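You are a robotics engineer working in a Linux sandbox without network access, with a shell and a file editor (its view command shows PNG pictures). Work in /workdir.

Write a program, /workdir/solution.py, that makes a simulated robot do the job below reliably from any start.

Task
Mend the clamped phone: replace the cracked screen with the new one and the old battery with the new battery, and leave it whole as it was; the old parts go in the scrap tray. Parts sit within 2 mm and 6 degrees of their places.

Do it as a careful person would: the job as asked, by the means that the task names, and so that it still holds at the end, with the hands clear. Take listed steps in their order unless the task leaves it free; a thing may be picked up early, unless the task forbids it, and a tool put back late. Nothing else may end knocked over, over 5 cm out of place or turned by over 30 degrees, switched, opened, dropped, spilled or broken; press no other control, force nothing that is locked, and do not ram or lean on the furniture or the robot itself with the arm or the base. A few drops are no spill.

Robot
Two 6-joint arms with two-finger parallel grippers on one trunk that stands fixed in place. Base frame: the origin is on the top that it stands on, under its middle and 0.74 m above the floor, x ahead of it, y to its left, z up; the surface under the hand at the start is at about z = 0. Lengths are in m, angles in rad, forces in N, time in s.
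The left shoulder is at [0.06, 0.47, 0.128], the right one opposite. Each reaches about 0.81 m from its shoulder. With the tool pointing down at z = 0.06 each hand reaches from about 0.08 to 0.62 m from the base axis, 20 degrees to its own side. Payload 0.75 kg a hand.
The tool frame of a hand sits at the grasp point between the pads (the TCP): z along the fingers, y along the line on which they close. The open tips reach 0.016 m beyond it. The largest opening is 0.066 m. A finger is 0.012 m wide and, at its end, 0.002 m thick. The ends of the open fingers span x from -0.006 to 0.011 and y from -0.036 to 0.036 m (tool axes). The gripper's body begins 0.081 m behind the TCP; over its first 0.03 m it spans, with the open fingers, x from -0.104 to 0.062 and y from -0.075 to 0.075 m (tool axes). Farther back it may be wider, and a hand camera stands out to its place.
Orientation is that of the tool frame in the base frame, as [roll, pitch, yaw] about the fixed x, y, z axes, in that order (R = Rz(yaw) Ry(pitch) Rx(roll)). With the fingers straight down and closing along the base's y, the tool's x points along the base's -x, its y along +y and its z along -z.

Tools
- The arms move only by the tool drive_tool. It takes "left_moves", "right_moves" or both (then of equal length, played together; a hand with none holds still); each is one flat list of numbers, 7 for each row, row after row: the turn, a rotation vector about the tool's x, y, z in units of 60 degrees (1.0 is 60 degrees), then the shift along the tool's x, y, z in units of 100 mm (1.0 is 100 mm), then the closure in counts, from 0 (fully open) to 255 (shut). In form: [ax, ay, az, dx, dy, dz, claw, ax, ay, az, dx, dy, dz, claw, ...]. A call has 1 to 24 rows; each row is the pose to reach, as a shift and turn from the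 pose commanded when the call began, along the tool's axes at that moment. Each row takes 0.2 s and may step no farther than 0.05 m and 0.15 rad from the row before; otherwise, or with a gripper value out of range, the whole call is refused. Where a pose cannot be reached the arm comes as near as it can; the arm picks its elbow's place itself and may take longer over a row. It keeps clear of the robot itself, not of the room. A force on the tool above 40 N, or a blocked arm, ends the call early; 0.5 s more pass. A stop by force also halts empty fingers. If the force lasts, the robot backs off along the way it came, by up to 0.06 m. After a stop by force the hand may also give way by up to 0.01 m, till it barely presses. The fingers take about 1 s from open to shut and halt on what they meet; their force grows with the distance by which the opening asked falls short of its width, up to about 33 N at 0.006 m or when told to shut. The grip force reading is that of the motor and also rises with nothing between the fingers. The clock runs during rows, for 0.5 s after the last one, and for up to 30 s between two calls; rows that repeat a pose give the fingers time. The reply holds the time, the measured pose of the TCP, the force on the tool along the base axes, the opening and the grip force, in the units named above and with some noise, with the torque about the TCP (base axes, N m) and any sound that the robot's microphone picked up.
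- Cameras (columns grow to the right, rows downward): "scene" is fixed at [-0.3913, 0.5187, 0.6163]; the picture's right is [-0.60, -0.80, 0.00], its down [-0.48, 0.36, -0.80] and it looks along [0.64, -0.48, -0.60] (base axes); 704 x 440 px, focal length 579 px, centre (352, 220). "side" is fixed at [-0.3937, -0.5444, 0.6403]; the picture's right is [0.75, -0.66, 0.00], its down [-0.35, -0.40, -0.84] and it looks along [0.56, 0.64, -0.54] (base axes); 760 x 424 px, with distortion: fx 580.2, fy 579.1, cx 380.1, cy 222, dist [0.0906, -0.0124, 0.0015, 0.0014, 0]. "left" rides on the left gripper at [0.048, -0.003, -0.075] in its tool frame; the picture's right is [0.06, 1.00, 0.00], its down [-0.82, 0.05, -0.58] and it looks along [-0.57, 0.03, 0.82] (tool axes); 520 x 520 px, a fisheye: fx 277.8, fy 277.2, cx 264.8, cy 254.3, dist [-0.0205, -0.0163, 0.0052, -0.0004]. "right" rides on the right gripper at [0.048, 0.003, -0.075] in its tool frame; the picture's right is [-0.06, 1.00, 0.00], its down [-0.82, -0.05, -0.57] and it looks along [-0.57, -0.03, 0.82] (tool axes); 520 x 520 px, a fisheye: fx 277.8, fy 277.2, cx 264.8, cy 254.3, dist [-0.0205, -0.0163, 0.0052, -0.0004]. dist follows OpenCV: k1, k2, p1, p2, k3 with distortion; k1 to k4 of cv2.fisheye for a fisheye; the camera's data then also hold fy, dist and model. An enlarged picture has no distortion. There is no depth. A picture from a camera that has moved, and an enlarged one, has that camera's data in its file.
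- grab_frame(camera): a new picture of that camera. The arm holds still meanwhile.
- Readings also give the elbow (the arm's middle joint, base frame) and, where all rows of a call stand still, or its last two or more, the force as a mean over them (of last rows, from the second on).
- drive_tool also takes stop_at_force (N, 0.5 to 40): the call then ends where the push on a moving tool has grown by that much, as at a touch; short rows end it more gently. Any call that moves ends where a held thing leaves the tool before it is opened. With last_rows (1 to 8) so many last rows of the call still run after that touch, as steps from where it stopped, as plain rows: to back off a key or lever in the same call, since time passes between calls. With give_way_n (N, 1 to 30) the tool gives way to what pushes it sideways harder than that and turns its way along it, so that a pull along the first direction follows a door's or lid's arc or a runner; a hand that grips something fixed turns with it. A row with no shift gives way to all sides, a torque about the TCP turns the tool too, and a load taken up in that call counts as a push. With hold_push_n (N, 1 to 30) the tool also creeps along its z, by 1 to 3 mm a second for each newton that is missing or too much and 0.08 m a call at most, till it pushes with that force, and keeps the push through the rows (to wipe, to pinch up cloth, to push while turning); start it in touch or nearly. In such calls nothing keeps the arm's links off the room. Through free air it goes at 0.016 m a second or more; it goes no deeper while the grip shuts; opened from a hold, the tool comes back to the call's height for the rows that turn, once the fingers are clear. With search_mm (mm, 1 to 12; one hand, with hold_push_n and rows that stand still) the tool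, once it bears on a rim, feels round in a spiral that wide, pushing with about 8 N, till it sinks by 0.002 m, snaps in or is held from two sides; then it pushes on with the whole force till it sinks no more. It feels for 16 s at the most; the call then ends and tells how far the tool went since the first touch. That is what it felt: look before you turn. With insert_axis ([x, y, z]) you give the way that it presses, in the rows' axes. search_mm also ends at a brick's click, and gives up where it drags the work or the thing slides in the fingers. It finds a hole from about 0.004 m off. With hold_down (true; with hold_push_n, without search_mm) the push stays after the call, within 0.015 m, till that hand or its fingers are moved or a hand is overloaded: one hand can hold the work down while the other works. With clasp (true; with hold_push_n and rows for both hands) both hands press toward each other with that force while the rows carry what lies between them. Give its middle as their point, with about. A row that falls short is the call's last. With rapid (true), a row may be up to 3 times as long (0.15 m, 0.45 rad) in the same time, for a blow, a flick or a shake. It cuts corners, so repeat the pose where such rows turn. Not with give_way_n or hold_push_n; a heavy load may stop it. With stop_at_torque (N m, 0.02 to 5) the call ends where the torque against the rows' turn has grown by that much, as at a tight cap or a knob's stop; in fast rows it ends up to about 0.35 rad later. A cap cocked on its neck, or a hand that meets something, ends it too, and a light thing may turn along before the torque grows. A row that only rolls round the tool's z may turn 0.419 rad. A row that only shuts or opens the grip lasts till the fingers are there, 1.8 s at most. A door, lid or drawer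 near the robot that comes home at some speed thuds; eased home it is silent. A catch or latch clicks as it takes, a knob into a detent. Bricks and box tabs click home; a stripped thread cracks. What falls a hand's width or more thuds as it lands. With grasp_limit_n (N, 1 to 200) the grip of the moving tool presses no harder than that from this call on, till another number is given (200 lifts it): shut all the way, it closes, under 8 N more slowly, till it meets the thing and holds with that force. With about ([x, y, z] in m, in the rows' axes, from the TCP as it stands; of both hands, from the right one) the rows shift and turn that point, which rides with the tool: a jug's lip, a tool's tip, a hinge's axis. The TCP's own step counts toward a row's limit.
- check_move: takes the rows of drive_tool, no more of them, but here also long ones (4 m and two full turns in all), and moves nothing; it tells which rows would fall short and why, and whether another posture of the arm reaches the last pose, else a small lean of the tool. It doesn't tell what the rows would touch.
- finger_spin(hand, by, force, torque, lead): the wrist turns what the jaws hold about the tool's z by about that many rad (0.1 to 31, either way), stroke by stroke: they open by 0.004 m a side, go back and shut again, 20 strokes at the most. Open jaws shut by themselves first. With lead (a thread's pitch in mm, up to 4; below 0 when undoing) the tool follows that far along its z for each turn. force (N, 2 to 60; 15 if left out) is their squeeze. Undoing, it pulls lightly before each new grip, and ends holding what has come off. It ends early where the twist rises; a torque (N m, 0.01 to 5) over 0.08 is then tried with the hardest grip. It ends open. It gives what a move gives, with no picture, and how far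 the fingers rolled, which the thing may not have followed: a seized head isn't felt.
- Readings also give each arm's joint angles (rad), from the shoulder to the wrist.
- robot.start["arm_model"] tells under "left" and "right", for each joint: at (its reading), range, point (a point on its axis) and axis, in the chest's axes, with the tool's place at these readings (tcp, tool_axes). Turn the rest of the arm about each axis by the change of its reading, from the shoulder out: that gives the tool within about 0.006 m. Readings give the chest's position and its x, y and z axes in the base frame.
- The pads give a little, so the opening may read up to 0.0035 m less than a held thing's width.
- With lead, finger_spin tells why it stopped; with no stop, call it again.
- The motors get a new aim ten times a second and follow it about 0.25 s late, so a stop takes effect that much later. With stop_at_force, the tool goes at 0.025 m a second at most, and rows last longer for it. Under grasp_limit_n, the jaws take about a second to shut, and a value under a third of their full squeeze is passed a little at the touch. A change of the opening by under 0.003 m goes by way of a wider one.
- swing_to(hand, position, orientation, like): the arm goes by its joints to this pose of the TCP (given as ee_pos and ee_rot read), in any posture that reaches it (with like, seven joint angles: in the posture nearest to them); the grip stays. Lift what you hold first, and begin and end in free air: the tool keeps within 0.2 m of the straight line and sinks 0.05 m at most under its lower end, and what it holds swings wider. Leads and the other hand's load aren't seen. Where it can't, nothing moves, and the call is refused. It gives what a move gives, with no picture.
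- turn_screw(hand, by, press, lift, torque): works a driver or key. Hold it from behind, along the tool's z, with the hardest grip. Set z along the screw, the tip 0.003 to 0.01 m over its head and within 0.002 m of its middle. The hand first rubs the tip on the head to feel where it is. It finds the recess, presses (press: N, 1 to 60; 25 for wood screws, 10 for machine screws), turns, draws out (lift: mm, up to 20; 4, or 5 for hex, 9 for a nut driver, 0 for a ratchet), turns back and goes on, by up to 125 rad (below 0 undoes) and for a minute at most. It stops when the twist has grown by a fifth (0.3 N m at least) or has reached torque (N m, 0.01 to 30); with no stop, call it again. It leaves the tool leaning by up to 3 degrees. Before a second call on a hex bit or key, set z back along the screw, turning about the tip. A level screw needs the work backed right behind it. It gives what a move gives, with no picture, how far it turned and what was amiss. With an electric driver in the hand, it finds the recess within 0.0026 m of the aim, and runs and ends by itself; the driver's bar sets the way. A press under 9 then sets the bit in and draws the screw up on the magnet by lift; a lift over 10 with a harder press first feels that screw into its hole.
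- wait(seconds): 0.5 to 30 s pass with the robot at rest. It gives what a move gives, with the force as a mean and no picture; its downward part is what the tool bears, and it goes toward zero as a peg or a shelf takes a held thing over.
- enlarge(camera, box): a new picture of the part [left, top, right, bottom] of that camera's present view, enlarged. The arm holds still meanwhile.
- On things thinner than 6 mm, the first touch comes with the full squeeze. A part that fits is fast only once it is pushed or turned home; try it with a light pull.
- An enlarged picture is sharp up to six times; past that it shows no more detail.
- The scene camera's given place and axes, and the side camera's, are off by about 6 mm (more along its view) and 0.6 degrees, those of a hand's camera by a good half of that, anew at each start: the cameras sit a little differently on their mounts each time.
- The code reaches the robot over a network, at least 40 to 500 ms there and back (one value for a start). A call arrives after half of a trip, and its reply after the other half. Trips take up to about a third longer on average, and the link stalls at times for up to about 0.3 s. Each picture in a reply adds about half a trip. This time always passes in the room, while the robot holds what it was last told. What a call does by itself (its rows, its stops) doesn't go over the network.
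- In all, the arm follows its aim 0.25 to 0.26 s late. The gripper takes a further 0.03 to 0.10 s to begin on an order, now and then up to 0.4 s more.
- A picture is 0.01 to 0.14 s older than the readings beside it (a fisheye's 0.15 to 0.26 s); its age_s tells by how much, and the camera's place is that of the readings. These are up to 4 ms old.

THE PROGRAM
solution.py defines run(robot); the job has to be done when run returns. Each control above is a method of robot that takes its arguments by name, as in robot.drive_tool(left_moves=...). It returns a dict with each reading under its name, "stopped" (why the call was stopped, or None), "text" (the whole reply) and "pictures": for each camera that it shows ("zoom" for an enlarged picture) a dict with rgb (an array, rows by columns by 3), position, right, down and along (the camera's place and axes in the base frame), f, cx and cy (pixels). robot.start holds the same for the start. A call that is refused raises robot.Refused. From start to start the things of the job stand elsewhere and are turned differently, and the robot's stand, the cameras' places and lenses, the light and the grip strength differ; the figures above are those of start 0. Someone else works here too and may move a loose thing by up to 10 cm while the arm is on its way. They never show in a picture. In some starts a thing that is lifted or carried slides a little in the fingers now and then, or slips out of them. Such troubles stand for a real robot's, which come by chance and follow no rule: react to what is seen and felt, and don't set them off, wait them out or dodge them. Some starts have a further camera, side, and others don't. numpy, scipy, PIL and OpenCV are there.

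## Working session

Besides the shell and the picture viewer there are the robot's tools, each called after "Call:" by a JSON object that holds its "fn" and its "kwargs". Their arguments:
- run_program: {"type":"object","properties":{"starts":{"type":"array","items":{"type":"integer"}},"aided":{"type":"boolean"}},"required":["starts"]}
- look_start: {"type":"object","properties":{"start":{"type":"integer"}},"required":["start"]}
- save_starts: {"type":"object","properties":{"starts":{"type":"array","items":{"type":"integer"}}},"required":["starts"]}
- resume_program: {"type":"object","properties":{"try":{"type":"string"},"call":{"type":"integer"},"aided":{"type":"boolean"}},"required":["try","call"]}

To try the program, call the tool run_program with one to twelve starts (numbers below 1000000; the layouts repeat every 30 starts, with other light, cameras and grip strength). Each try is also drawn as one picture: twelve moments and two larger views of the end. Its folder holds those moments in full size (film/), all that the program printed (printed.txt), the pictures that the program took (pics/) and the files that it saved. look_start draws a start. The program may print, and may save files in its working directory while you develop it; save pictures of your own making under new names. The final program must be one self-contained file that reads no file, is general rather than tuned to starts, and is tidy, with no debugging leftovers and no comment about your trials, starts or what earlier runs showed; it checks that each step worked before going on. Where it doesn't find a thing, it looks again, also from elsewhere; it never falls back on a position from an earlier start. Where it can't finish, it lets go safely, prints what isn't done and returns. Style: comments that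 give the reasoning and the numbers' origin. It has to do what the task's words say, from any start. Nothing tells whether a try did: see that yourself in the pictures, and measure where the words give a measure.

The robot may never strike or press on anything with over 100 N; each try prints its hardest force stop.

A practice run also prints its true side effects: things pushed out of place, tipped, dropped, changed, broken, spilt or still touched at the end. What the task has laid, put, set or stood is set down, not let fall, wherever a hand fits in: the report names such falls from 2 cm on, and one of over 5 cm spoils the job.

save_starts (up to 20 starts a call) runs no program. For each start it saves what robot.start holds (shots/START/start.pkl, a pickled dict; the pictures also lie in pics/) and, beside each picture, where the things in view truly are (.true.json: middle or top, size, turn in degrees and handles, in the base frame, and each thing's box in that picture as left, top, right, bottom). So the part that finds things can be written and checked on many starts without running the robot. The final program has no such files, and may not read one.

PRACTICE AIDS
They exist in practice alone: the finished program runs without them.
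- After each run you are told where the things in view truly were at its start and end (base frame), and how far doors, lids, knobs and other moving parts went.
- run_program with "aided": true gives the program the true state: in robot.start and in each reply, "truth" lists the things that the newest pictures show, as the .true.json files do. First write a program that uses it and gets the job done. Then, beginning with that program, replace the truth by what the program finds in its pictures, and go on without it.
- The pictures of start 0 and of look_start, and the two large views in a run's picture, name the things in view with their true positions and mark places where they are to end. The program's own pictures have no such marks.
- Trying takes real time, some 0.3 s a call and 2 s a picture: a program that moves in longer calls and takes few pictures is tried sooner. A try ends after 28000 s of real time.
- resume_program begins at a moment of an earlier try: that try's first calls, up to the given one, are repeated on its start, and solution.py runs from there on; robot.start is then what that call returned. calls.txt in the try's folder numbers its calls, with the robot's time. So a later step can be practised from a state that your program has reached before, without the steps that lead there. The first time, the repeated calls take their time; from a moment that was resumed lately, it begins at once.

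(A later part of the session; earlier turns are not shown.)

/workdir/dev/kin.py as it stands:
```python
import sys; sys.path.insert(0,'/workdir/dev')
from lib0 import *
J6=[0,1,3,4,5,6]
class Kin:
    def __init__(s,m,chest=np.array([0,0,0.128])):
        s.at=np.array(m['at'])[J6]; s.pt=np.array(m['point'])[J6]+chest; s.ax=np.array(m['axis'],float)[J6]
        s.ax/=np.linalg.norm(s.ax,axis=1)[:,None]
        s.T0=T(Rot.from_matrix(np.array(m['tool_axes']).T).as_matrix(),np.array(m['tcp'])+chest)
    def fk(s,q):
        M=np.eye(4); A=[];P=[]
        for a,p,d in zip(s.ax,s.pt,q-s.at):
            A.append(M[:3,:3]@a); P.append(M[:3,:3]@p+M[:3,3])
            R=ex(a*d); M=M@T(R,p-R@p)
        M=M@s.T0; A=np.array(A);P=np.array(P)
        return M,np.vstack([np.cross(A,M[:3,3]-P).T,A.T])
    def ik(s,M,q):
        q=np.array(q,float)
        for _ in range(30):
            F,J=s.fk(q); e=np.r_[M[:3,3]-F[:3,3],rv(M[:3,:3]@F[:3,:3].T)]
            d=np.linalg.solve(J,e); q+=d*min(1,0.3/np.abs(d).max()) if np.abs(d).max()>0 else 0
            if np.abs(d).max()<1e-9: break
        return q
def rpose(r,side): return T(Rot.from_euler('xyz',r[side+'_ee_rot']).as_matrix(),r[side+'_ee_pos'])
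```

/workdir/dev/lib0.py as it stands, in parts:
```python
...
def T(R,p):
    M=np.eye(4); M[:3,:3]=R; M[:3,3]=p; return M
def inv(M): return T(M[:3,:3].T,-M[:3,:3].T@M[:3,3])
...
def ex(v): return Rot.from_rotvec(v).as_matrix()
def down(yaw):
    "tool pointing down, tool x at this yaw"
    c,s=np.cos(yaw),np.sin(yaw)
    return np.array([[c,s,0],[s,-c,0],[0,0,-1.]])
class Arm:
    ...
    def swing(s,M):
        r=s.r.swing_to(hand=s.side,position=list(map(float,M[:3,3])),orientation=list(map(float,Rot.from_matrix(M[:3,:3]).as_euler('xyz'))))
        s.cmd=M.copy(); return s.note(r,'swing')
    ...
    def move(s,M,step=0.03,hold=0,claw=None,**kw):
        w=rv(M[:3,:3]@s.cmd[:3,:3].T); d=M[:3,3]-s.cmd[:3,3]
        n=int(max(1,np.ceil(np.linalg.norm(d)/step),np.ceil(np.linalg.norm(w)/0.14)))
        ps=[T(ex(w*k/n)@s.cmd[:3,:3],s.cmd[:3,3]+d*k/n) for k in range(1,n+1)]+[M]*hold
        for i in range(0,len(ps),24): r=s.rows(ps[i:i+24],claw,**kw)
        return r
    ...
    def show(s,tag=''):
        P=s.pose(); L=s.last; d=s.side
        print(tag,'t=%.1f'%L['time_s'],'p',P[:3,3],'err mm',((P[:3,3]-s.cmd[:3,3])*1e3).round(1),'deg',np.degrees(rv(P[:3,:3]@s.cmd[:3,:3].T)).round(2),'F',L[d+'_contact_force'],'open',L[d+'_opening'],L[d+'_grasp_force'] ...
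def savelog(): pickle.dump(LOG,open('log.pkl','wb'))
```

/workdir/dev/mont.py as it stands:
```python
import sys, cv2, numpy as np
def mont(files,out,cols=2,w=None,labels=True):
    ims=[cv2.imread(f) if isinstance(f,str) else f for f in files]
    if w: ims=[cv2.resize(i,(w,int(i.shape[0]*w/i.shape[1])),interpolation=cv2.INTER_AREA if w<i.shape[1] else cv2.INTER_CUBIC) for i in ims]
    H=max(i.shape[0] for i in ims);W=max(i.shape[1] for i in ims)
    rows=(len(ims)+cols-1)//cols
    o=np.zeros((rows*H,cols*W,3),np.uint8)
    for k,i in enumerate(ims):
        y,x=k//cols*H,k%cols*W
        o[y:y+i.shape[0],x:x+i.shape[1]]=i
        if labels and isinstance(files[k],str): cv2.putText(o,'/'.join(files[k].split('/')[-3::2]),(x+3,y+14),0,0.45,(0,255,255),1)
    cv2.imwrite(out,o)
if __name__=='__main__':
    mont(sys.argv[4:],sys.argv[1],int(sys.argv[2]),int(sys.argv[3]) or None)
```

View /workdir/dev/m1.png

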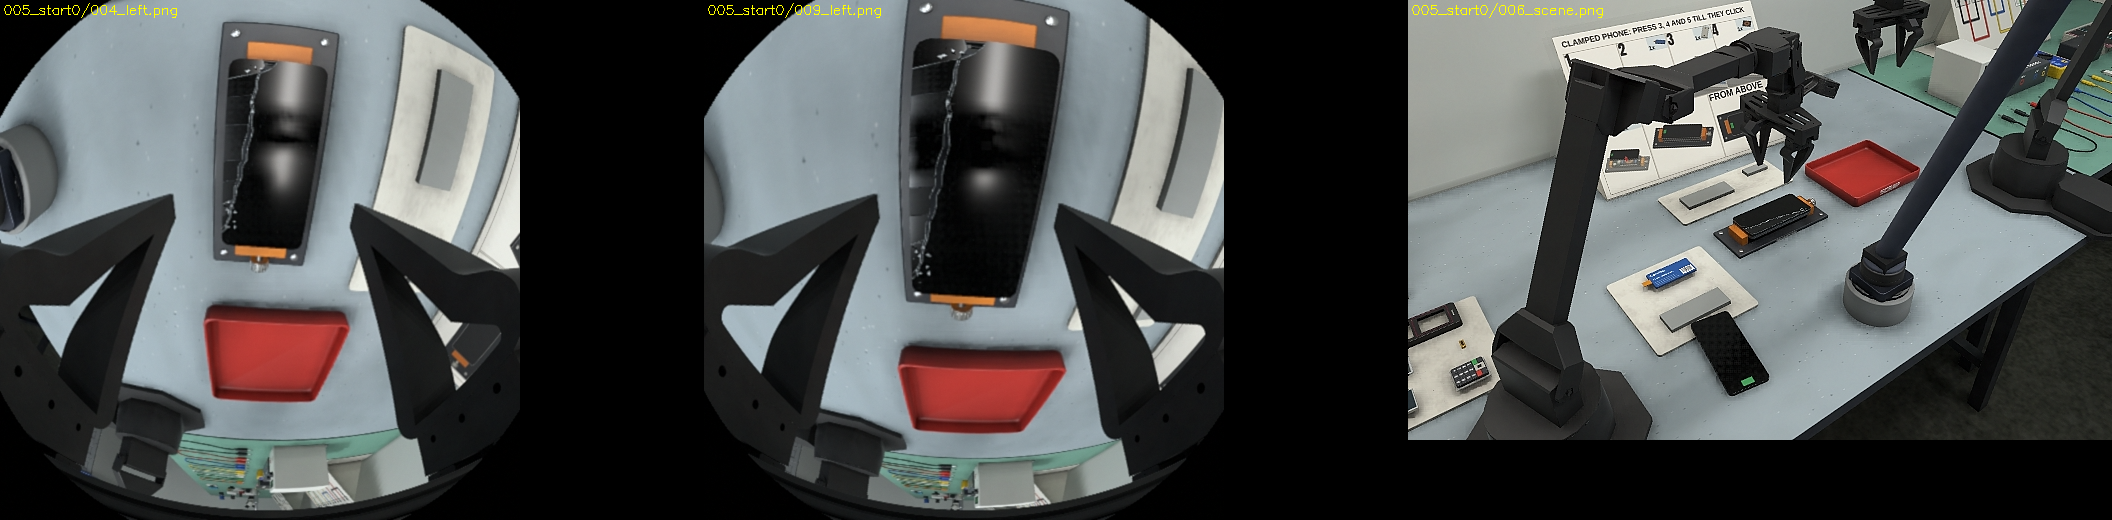

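View /workdir/dev/p.png

```text
The path /workdir/dev/p.png does not exist. Please provide a valid path.
```

```bash
cd /workdir; cat > dev/plot.py <<'EOF'
import cv2, numpy as np
COL=[(200,60,0),(0,0,220),(0,150,0),(160,0,160),(0,140,200),(90,90,90)]
def panel(series,w=700,h=200,title='',line=True):
    im=np.full((h,w,3),255,np.uint8)
    S=[(np.arange(len(s)),np.asarray(s,float)) if not isinstance(s,tuple) else (np.asarray(s[0],float),np.asarray(s[1],float)) for s in series]
    x0=min(np.nanmin(s[0]) for s in S);x1=max(np.nanmax(s[0]) for s in S);y0=min(np.nanmin(s[1]) for s in S);y1=max(np.nanmax(s[1]) for s in S)
    if y1==y0:y1+=1
    if x1==x0:x1+=1
    X=lambda x:(55+(x-x0)/(x1-x0)*(w-65));Y=lambda y:(h-18-(y-y0)/(y1-y0)*(h-30))
    def ticks(a,b):
        s=10**np.floor(np.log10((b-a)/3)); s*= 5 if (b-a)/s>15 else 2 if (b-a)/s>7 else 1
        return np.arange(np.ceil(a/s)*s,b,s)
    for t in ticks(y0,y1): cv2.line(im,(55,int(Y(t))),(w,int(Y(t))),(225,)*3);cv2.putText(im,'%.5g'%round(t,8),(2,int(Y(t))+4),0,0.38,(0,0,0))
    for t in ticks(x0,x1): cv2.line(im,(int(X(t)),0),(int(X(t)),h-18),(225,)*3);cv2.putText(im,'%.5g'%round(t,8),(int(X(t))-8,h-4),0,0.38,(0,0,0))
    for k,(x,y) in enumerate(S):
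        ok=np.isfinite(y); p=np.c_[X(x[ok]),Y(y[ok])].astype(np.int32)
        if line: cv2.polylines(im,[p],False,COL[k%6],1,cv2.LINE_AA)
        for q in p: cv2.circle(im,tuple(map(int,q)),2,COL[k%6],-1)
    cv2.putText(im,title,(60,12),0,0.45,(0,0,0))
    return im
def save(rows,out='/workdir/dev/p.png'): cv2.imwrite(out,np.vstack([np.hstack(r) for r in rows]))
EOF
python3 - <<'EOF'
import sys; sys.path.insert(0,'/workdir/dev')
from kin import *
from plot import *
st=pickle.load(open('shots/0/start.pkl','rb')); K=Kin(st['arm_model']['left'])
log=pickle.load(open('runs/005_start0/log.pkl','rb'))
rows=[]
for e in log[1:]:
    r=e['r']; q=np.array(r['left_joint angles'])[J6]; F,J=K.fk(q); M=rpose(r,'left')
    qc=K.ik(e['cmd'],q); qm=K.ik(M,q)
    tau=J.T@np.r_[r['left_contact_force'],r['left_wrist_torque']]
    rows.append(np.r_[qc,q,qm,tau,(F[:3,3]-M[:3,3])])
rows=np.array(rows)
save([[panel([rows[3:,j]*1e3,rows[3:,6+j]*1e3,rows[3:,12+j]*1e3],900,170,'j%d cmd/read/ik'%j),panel([((rows[3:,j]-rows[3:,6+j])*1e3,rows[3:,18+j])],400,170,'tau vs err',False)] for j in range(6)])
EOF
```

```text
(no output)
```

View /workdir/dev/p.png

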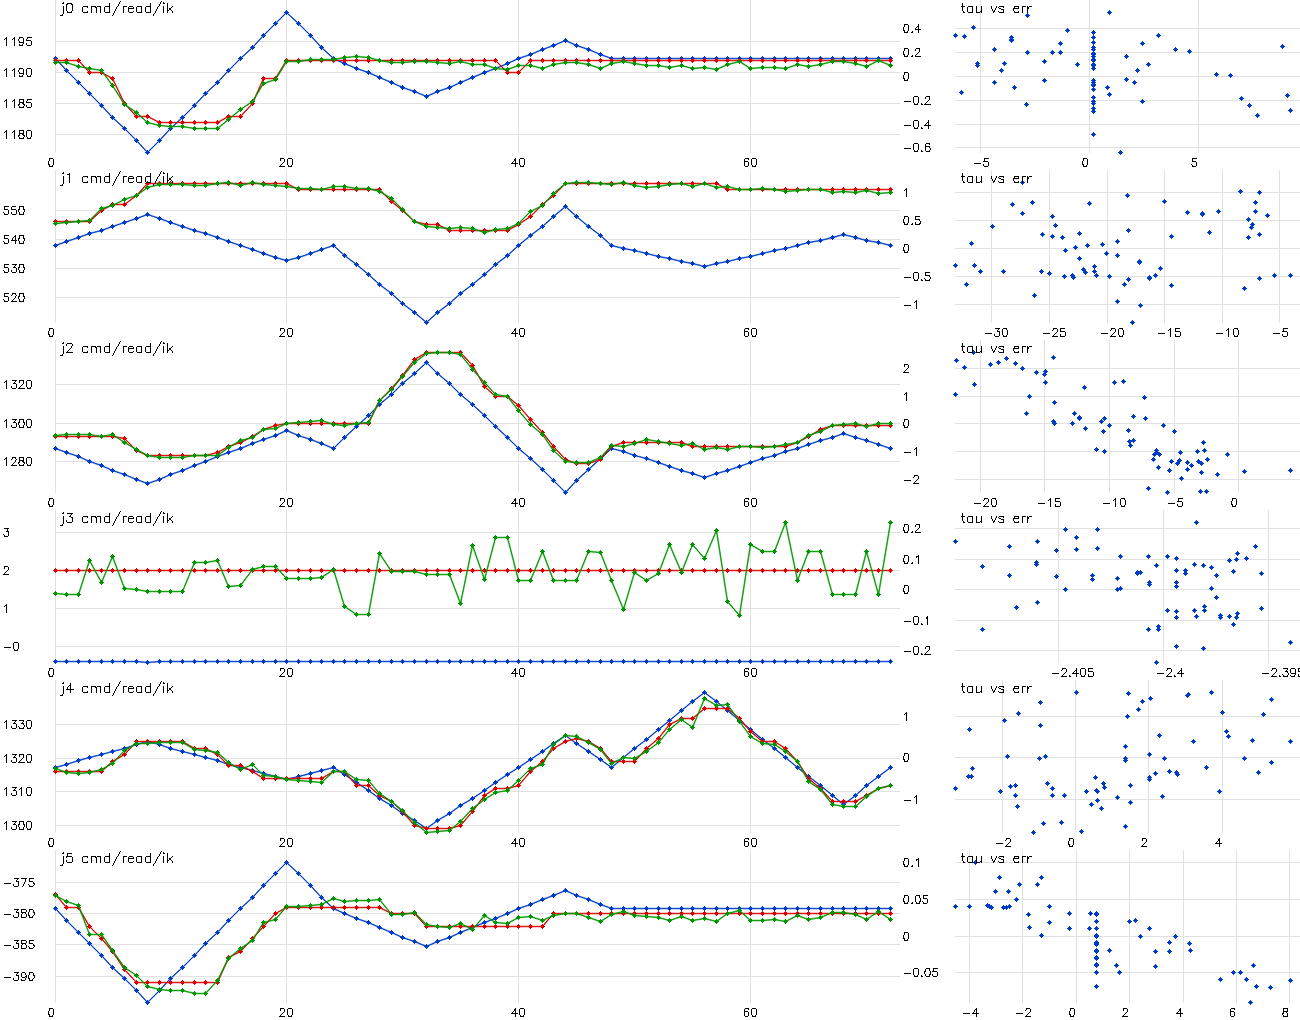

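```bash
cd /workdir; cat >> dev/lib0.py <<'EOF'
def campose(p):
    R=np.c_[p['right'],p['down'],p['along']].astype(float); u,_,vt=np.linalg.svd(R)
    return T(u@vt,p['position'])
def project(p,X):
    "camera-frame points -> pixels"
    X=np.asarray(X,float); m=p.get('model'); fy=p.get('fy',p['f'])
    if m=='fisheye':
        r=np.hypot(X[...,0],X[...,1])+1e-12; th=np.arctan2(r,X[...,2]); k=p['dist']
        s=th*(1+k[0]*th**2+k[1]*th**4+k[2]*th**6+k[3]*th**8)/r; x,y=X[...,0]*s,X[...,1]*s
    else:
        x,y=X[...,0]/X[...,2],X[...,1]/X[...,2]
        if m=='radial':
            k1,k2,p1,p2,k3=p['dist']; r2=x*x+y*y; s=1+k1*r2+k2*r2**2+k3*r2**3
            x,y=x*s+2*p1*x*y+p2*(r2+2*x*x),y*s+p1*(r2+2*y*y)+2*p2*x*y
    return np.stack([p['f']*x+p['cx'],fy*y+p['cy']],-1)
def app(M,X): return np.asarray(X,float)@M[:3,:3].T+M[:3,3]
def box3(c,s):
    return np.array([[c[0]+a*s[0]/2,c[1]+b*s[1]/2,c[2]+d*s[2]/2] for a in(-1,1) for b in(-1,1) for d in(-1,1)])
def zoom_on(robot,cam,pic,X,pad=8,C=None):
    uv=project(pic,app(inv(campose(pic) if C is None else C),X)); h,w=pic['rgb'].shape[:2]
    b=[max(0,uv[:,0].min()-pad),max(0,uv[:,1].min()-pad),min(w,uv[:,0].max()+pad),min(h,uv[:,1].max()+pad)]
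    return robot.enlarge(camera=cam,box=[int(round(x)) for x in b])['pictures']['zoom']
def look_at(eye,target,yaw):
    "tool pose whose hand camera is at eye and looks at target; the tool x is about at yaw"
    a=np.array(target,float)-eye; a/=np.linalg.norm(a)
    y=np.array([np.sin(yaw),-np.cos(yaw),0]); y-=a*(a@y); y/=np.linalg.norm(y)
    ang=np.radians(25); e=np.cross(y,a)
    z=a*np.cos(ang)+e*np.sin(ang); x=np.cross(y,z); R=np.c_[x,y,z]
    return T(R,eye-R@np.array([0.048,0,-0.075]))
EOF
cat > dev/e2.py <<'EOF'
def run(robot):
    L=Arm(robot,'left'); R=Arm(robot,'right')
    ph=np.array([0.243,0.01,0.0])
    H=box3(ph+[0,0,0.015],[0.09,0.2,0.03])
    for A,B,yaw in ((R,L,-np.pi/2),(L,R,np.pi/2)):
        sg=1 if A is L else -1
        B.swing(T(down(np.pi),[0.30,-sg*0.35,0.22]))
        A.swing(T(down(yaw),ph+[0,0,0.16]))
        for claw in (0,128,255,0):
            A.move(A.cmd,claw=claw,hold=3)
            pic=robot.grab_frame(camera=A.side)['pictures'][A.side]
            A.show('claw%d'%claw)
            if claw==0: robot.enlarge(camera=A.side,box=[150,150,380,300])
            else: robot.enlarge(camera=A.side,box=[200,150,330,280])
        for d,tilt,dyaw in (([0,0,0.16],[0,0,0],0),([0,-sg*0.04,0.10],[0,0,0],0),([0,sg*0.09,0.12],[-sg*0.4,0,0],0),([0.06,0,0.12],[0,0.4,0],0),([-0.04,0,0.12],[0,-0.3,0],0),([0,0,0.13],[0,0,0],sg*np.pi/2),([0,0,0.13],[0,0,0],np.pi*sg*0.99)):
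            M=T(ex(tilt)@down(yaw+dyaw),ph+d)
            A.move(M,hold=4); A.show('view')
            pic=robot.grab_frame(camera=A.side)['pictures'][A.side]
            zoom_on(robot,A.side,pic,H,pad=15)
        A.move(T(down(yaw),ph+[0,0,0.2]))
    savelog()
EOF
cat dev/lib0.py dev/e2.py > solution.py
```

```text
(no output)
```

Call:
{"fn": "run_program", "kwargs": {"starts": [0], "aided": true}}

```text
start 0: the program ran to its end; ended at 79 s after 72 calls; force stops 0; side effects: none; picture: runs/006_start0/film.png
truly, at the start (base frame, m): new battery middle [0.226, 0.227, 0.014], turned -90.0 degrees; new screen middle [0.051, 0.234, 0.006], turned -9.0 degrees; cracked screen middle [0.243, 0.01, 0.027], turned -90.0 degrees; scrap top [0.268, -0.235, 0.004], turned -90.0 degrees; parts board middle [0.383, 0.01, 0.006], turned -90.0 degrees; scrap tray middle [0.268, -0.235, 0.012], turned -90.0 degrees; leaflet middle [0.57, -0.003, 0.133], turned -92.0 degrees; parts board middle [0.184, 0.229, 0.006], turned -90.0 degrees; earpiece middle [0.275, 0.52, 0.007], turned -90.0 degrees; key mat middle [0.211, 0.525, 0.015], turned -90.0 degrees; front shell middle [0.336, 0.565, 0.011], turned -90.0 degrees; parts board middle [0.273, 0.565, 0.006], turned -90.0 degrees; display window middle [0.275, 0.605, 0.013], turned -90.0 degrees
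truly, at the end (base frame, m): new battery middle [0.226, 0.227, 0.014], turned -90.0 degrees; new screen middle [0.051, 0.234, 0.006], turned -9.0 degrees; cracked screen middle [0.243, 0.01, 0.027], turned -90.0 degrees; scrap top [0.268, -0.235, 0.004], turned -90.0 degrees; parts board middle [0.383, 0.01, 0.006], turned -90.0 degrees; scrap tray middle [0.268, -0.235, 0.012], turned -90.0 degrees; parts board middle [0.184, 0.229, 0.006], turned -90.0 degrees; leaflet middle [0.57, -0.003, 0.133], turned -92.0 degrees
 F [-2.6, -5.3, -1.2] open 0.033 0.1 
claw255 t=9.1 p [0.2429 0.0073 0.1501] err mm [-0.1 -2.7 -9.9] deg [-1.49  0.49 -0.19] F [-2.0, -4.7, -1.2] open 0.0002 25.8 
claw0 t=11.8 p [0.2434 0.0081 0.15  ] err mm [  0.4  -1.9 -10. ] deg [-1.32  0.38 -0.19] F [-0.5, 0.7, 0.5] open 0.0658 0.1 
view t=13.8 p [0.2433 0.0081 0.1499] err mm [  0.3  -1.9 -10.1] deg [-1.32  0.38 -0.19] F [0.4, 0.7, 0.5] open 0.0658 0.1 
view t=16.3 p [0.2455 0.0456 0.0891] err mm [  2.5  -4.4 -10.9] deg [-1.49  0.49 -0.13] F [-2.7, -10.1, -1.7] open 0.0658 0.0 
view t=19.1 p [ 0.2413 -0.0814  0.1088] err mm [ -1.7  -1.4 -11.2] deg [-1.43  0.83  0.04] F [2.1, 5.8, 0.6] open 0.0658 0.0 
view t=22.1 p [0.3021 0.0093 0.1132] err mm [-0.9 -0.7 -6.8] deg [-0.8   0.03  0.33] F [-3.4, -4.6, -0.2] open 0.0658 0.1 
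view t=25.0 p [0.2023 0.0074 0.1026] err mm [ -0.7  -2.6 -17.4] deg [-2.12  0.99  0.31] F [1.2, 7.7, 0.5] open 0.0658 0.0 
view t=29.2 p [0.2398 0.0074 0.1186] err mm [ -3.2  -2.6 -11.4] deg [-1.7   0.5   0.79] F [-2.1, -5.9, -0.8] open 0.0658 0.0 
view t=33.3 p [0.2405 0.0086 0.1197] err mm [ -2.5  -1.4 -10.3] deg [-1.34  0.56  0.61] F [-1.1, -2.0, -0.7] open 0.0658 0.1 
claw0 t=44.5 p [0.2418 0.0117 0.1505] err mm [-1.2  1.7 -9.5] deg [1.09 0.38 0.19] F [0.0, 1.8, -0.2] open 0.0659 0.0 
claw128 t=46.8 p [0.2415 0.0123 0.1505] err mm [-1.5  2.3 -9.5] deg [1.37 0.49 0.19] F [-1.7, 6.8, -2.6] open 0.0331 0.0 
claw255 t=49.0 p [0.2407 0.012  0.1506] err mm [-2.3  2.  -9.4] deg [1.32 0.72 0.19] F [-1.6, 4.4, -1.6] open 0.0 25.6 
claw0 t=52.1 p [0.2407 0.0122 0.1506] err mm [-2.3  2.2 -9.4] deg [1.32 0.78 0.19] F [-1.0, 4.5, -1.2] open 0.0661 0.1 
view t=54.2 p [0.2407 0.0121 0.1507] err mm [-2.3  2.1 -9.3] deg [1.32 0.78 0.19] F [-0.8, 2.7, -0.6] open 0.0661 0.0 
view t=56.6 p [ 0.2443 -0.0236  0.0907] err mm [ 1.3  6.4 -9.3] deg [1.49 0.78 0.31] F [-1.7, 7.9, 0.1] open 0.0661 0.0 
view t=59.5 p [0.2421 0.0997 0.1093] err mm [ -0.9  -0.3 -10.7] deg [ 1.43  0.72 -0.11] F [2.6, -5.2, 1.0] open 0.0661 0.0 
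view t=62.4 p [0.301  0.0106 0.1109] err mm [-2.   0.6 -9.1] deg [ 1.09  0.66 -0.5 ] F [-7.5, 9.2, -2.2] open 0.0661 0.1 
view t=65.2 p [0.2019 0.0105 0.1036] err mm [ -1.1   0.5 -16.4] deg [ 2.12  0.59 -0.09] F [2.1, -7.8, 0.3] open 0.0661 0.0 
view t=69.5 p [0.2396 0.0127 0.1193] err mm [ -3.4   2.7 -10.7] deg [ 1.58  0.51 -0.38] F [-2.1, 2.7, -0.4] open 0.0661 0.1 
view t=73.5 p [0.2399 0.0115 0.1208] err mm [-3.1  1.5 -9.2] deg [ 1.23  0.68 -0.73] F [-1.6, 2.9, 1.1] open 0.0661 0.1
```

```bash
cd /workdir; ls runs; ls runs/006*/pics | grep png | tr '\n' ' '
```

```text
002_start1
004_start0
005_start0
006_start0
000_left.png 000_right.png 000_scene.png 000_side.png 004_right.png 005_zoom.png 008_right.png 009_zoom.png 011_right.png 012_zoom.png 014_right.png 016_zoom.png 018_right.png 019_zoom.png 021_right.png 022_zoom.png 025_right.png 026_zoom.png 028_right.png 029_zoom.png 032_right.png 033_zoom.png 035_right.png 036_zoom.png 039_right.png 040_zoom.png 047_left.png 048_zoom.png 050_left.png 051_zoom.png 053_left.png 054_zoom.png 057_left.png 058_zoom.png 060_left.png 061_zoom.png 063_left.png 064_zoom.png 067_left.png 068_zoom.png 070_left.png 071_zoom.png 074_left.png 075_zoom.png 077_left.png 078_zoom.png 081_left.png 082_zoom.png 
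```

```bash
cd /workdir; P=runs/006_start0/pics; python3 dev/mont.py dev/m1.png 4 0 $P/0{05,09,12,54,19,22,26,29,33,36,64,71}_zoom.png; cat $P/022_zoom.json $P/012_zoom.json
```

```text
{"position": [0.2438, 0.0004, 0.1643], "right": [-0.998, 0.0639, 0.0071], "down": [0.0572, 0.8323, 0.5514], "along": [0.0294, 0.5507, -0.8342], "f": 296.4, "cx": 283.6, "cy": 467.0, "age_s": 0.252}{"position": [0.2413, -0.0377, 0.2252], "right": [-0.9979, 0.065, 0.0072], "down": [0.0582, 0.8322, 0.5515], "along": [0.0299, 0.5507, -0.8342], "f": 1032.2, "cx": 259.0, "cy": 420.1, "age_s": 0.24}
```

View /workdir/dev/m1.png

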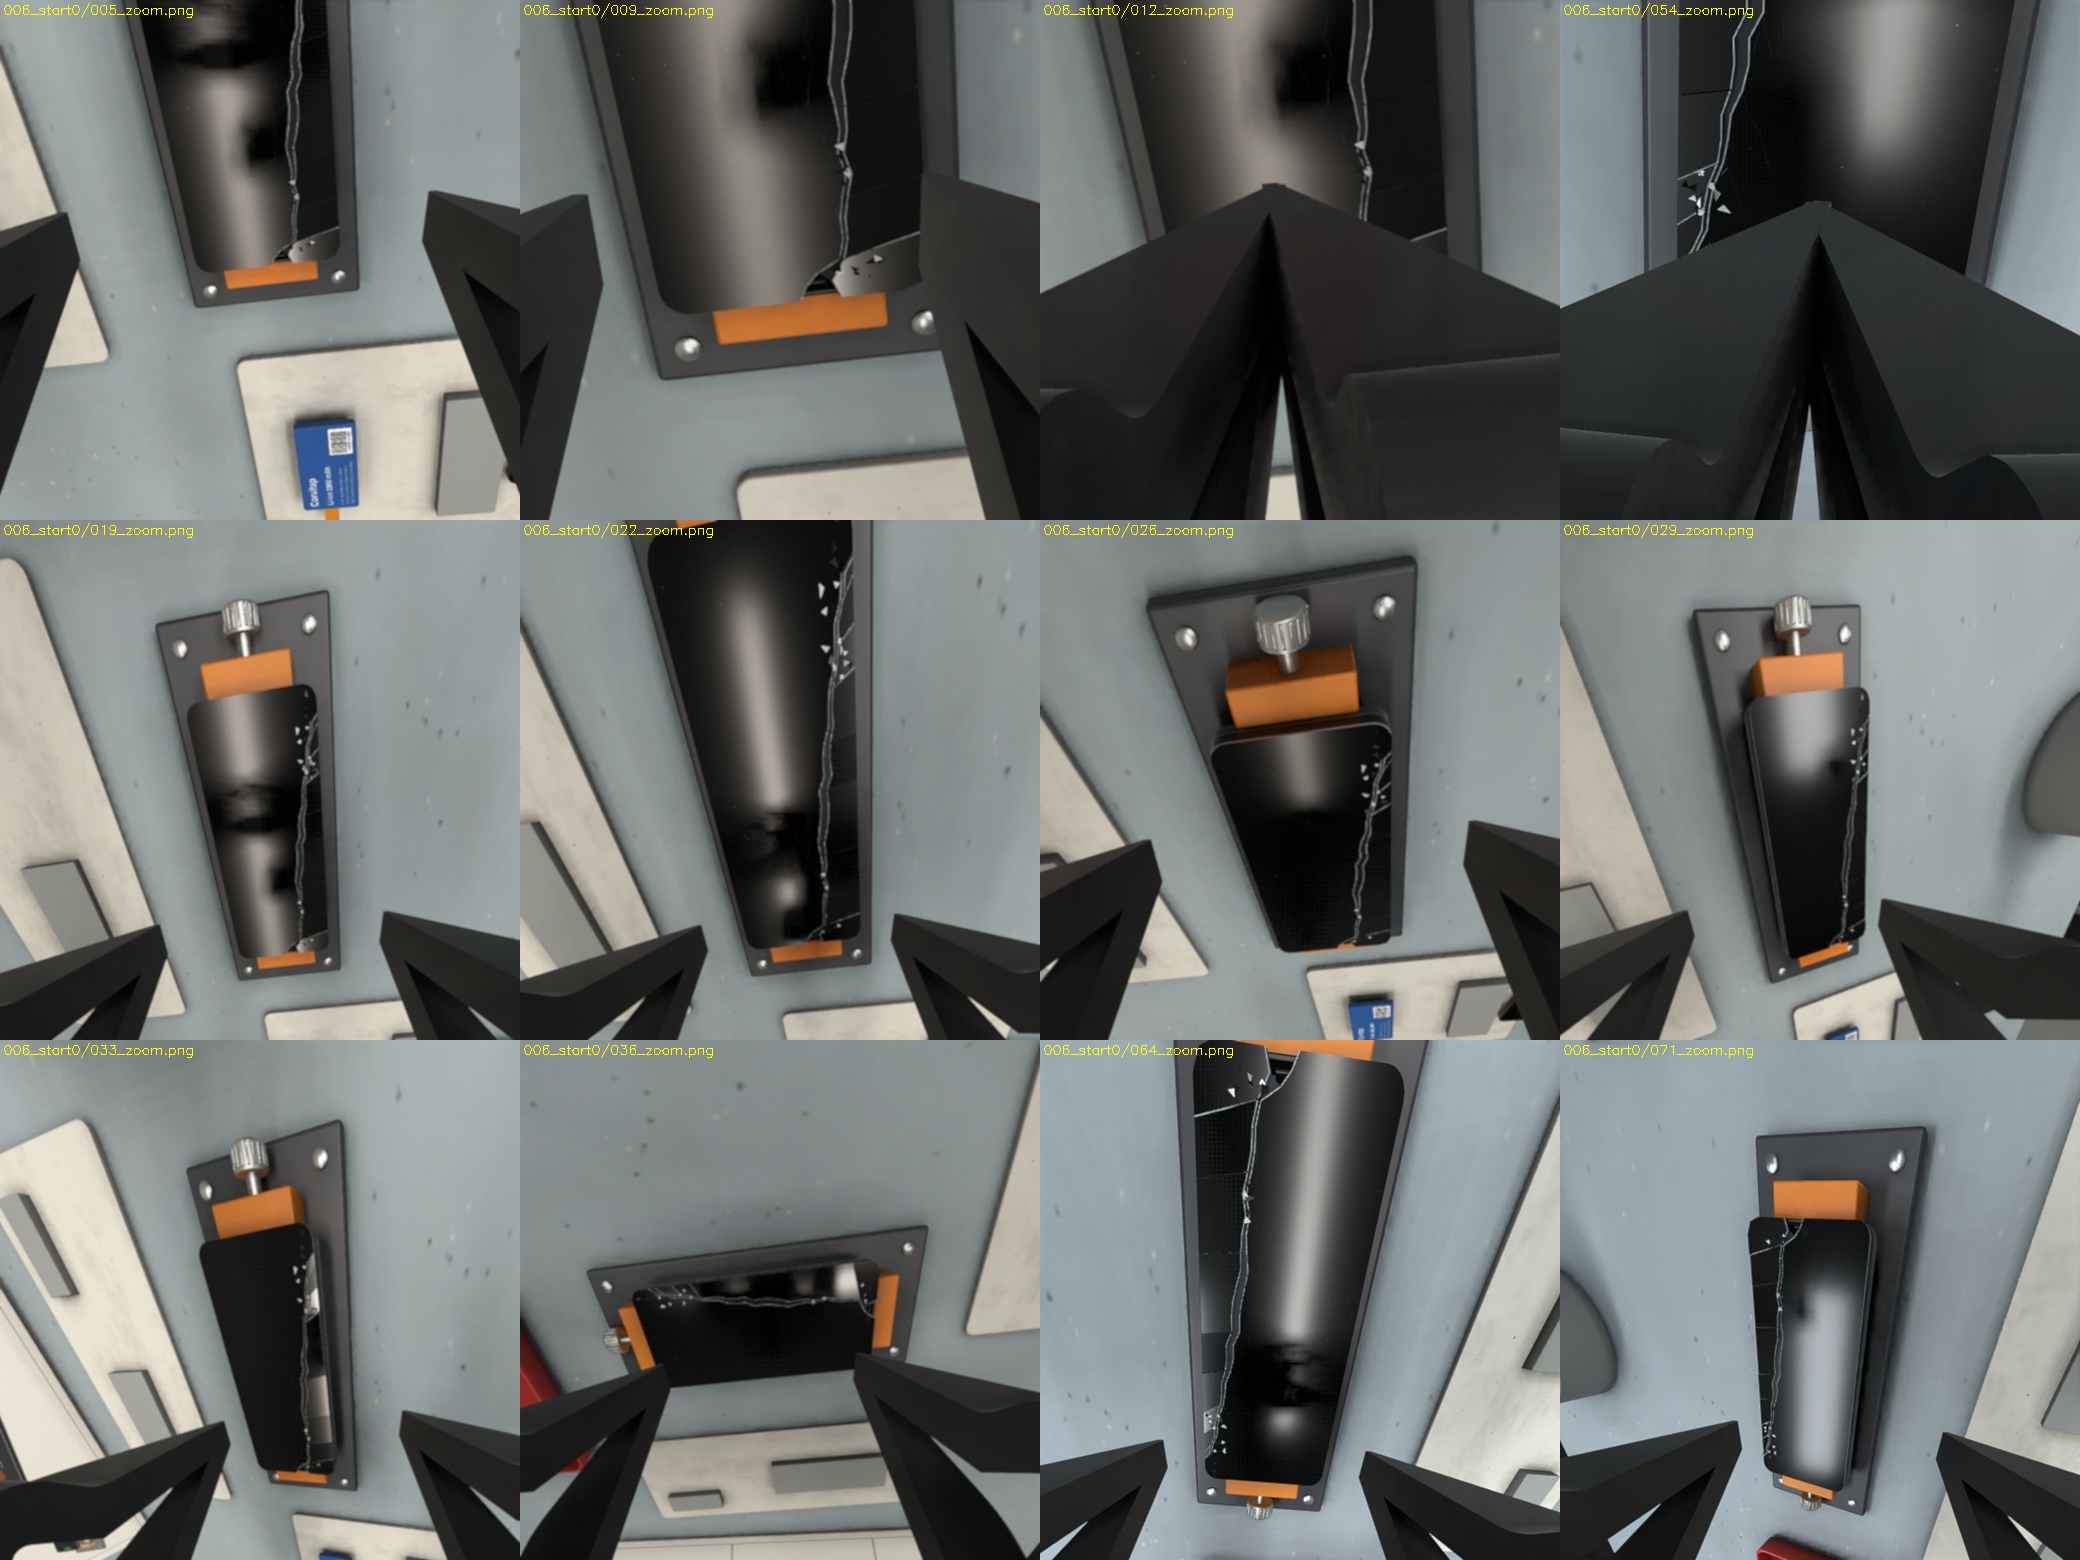

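```bash
cd /workdir; cat >> dev/kin.py <<'EOF'
import json,glob
def load(f):
    f=f.replace('.png','').replace('.json','')
    p=json.load(open(f+'.json')); p['rgb']=cv2.imread(f+'.png')[:,:,::-1].copy(); p['file']=f
    for k in ('position','right','down','along','dist'):
        if k in p: p[k]=np.array(p[k],float)
    return p
def ray(p,uv):
    uv=np.asarray(uv,float); x=(uv[...,0]-p['cx'])/p['f']; y=(uv[...,1]-p['cy'])/p.get('fy',p['f'])
    if p.get('model')=='fisheye':
        rd=np.hypot(x,y)+1e-12; th=rd.copy(); k=p['dist']
        for _ in range(10): th=rd/(1+k[0]*th**2+k[1]*th**4+k[2]*th**6+k[3]*th**8)
        return np.stack([x/rd*np.sin(th),y/rd*np.sin(th),np.cos(th)],-1)
    d=np.stack([x,y,np.ones_like(x)],-1); return d/np.linalg.norm(d,axis=-1,keepdims=True)
def onz(p,uv,z,C=None):
    C=campose(p) if C is None else C
    d=ray(p,uv)@C[:3,:3].T; return C[:3,3]+d*((z-C[2,3])/d[...,2])[...,None]
EOF
python3 - <<'EOF'
import sys; sys.path.insert(0,'/workdir/dev')
from kin import *
p=load('runs/004_start0/pics/006_zoom'); print(p['f'])
o=np.array([0.243,0.01,0])
print((onz(p,[(57,280),(201,405),(677,182),(96,275),(206,372),(638,173)],0.008)-o)*1e3)
print((onz(p,[(201,420),(58,293)],0.0)-o)*1e3)
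print((onz(p,[(138,243),(212,308),(243,297),(170,231)],0.022)-o)*1e3)
print((onz(p,[(214,345),(244,334),(139,280)],0.008)-o)*1e3)
print((onz(p,[(512,82),(583,137),(600,130),(525,76)],0.022)-o)*1e3)
im=cv2.resize(p['rgb'][:,:,::-1],None,fx=2,fy=2,interpolation=cv2.INTER_CUBIC); im=(255*(im/255.)**0.6).astype(np.uint8)
cv2.imwrite('dev/m1.png',im)
EOF
```

```text
3137.1
[[ 37.9785 105.5009   8.    ]
 [-38.9619 104.2299   8.    ]
 [-39.994  -86.3383   8.    ]
 [ 32.7619  94.2284   8.    ]
 [-27.2136  94.0912   8.    ]
 [-28.5477 -79.4223   8.    ]]
[[-36.8511 102.9421   0.    ]
 [ 40.9939 103.6145   0.    ]]
[[ 23.1394  84.198   22.    ]
 [-17.3643  84.5584  22.    ]
 [-18.6275  73.8369  22.    ]
 [ 22.2711  72.6301  22.    ]]
[[-18.0858  84.6332   8.    ]
 [-19.2431  74.1162   8.    ]
 [ 22.5102  84.7946   8.    ]]
[[ 21.8166 -66.6111  22.    ]
 [-16.6583 -64.8144  22.    ]
 [-16.9835 -71.8889  22.    ]
 [ 21.9524 -72.4051  22.    ]]
```

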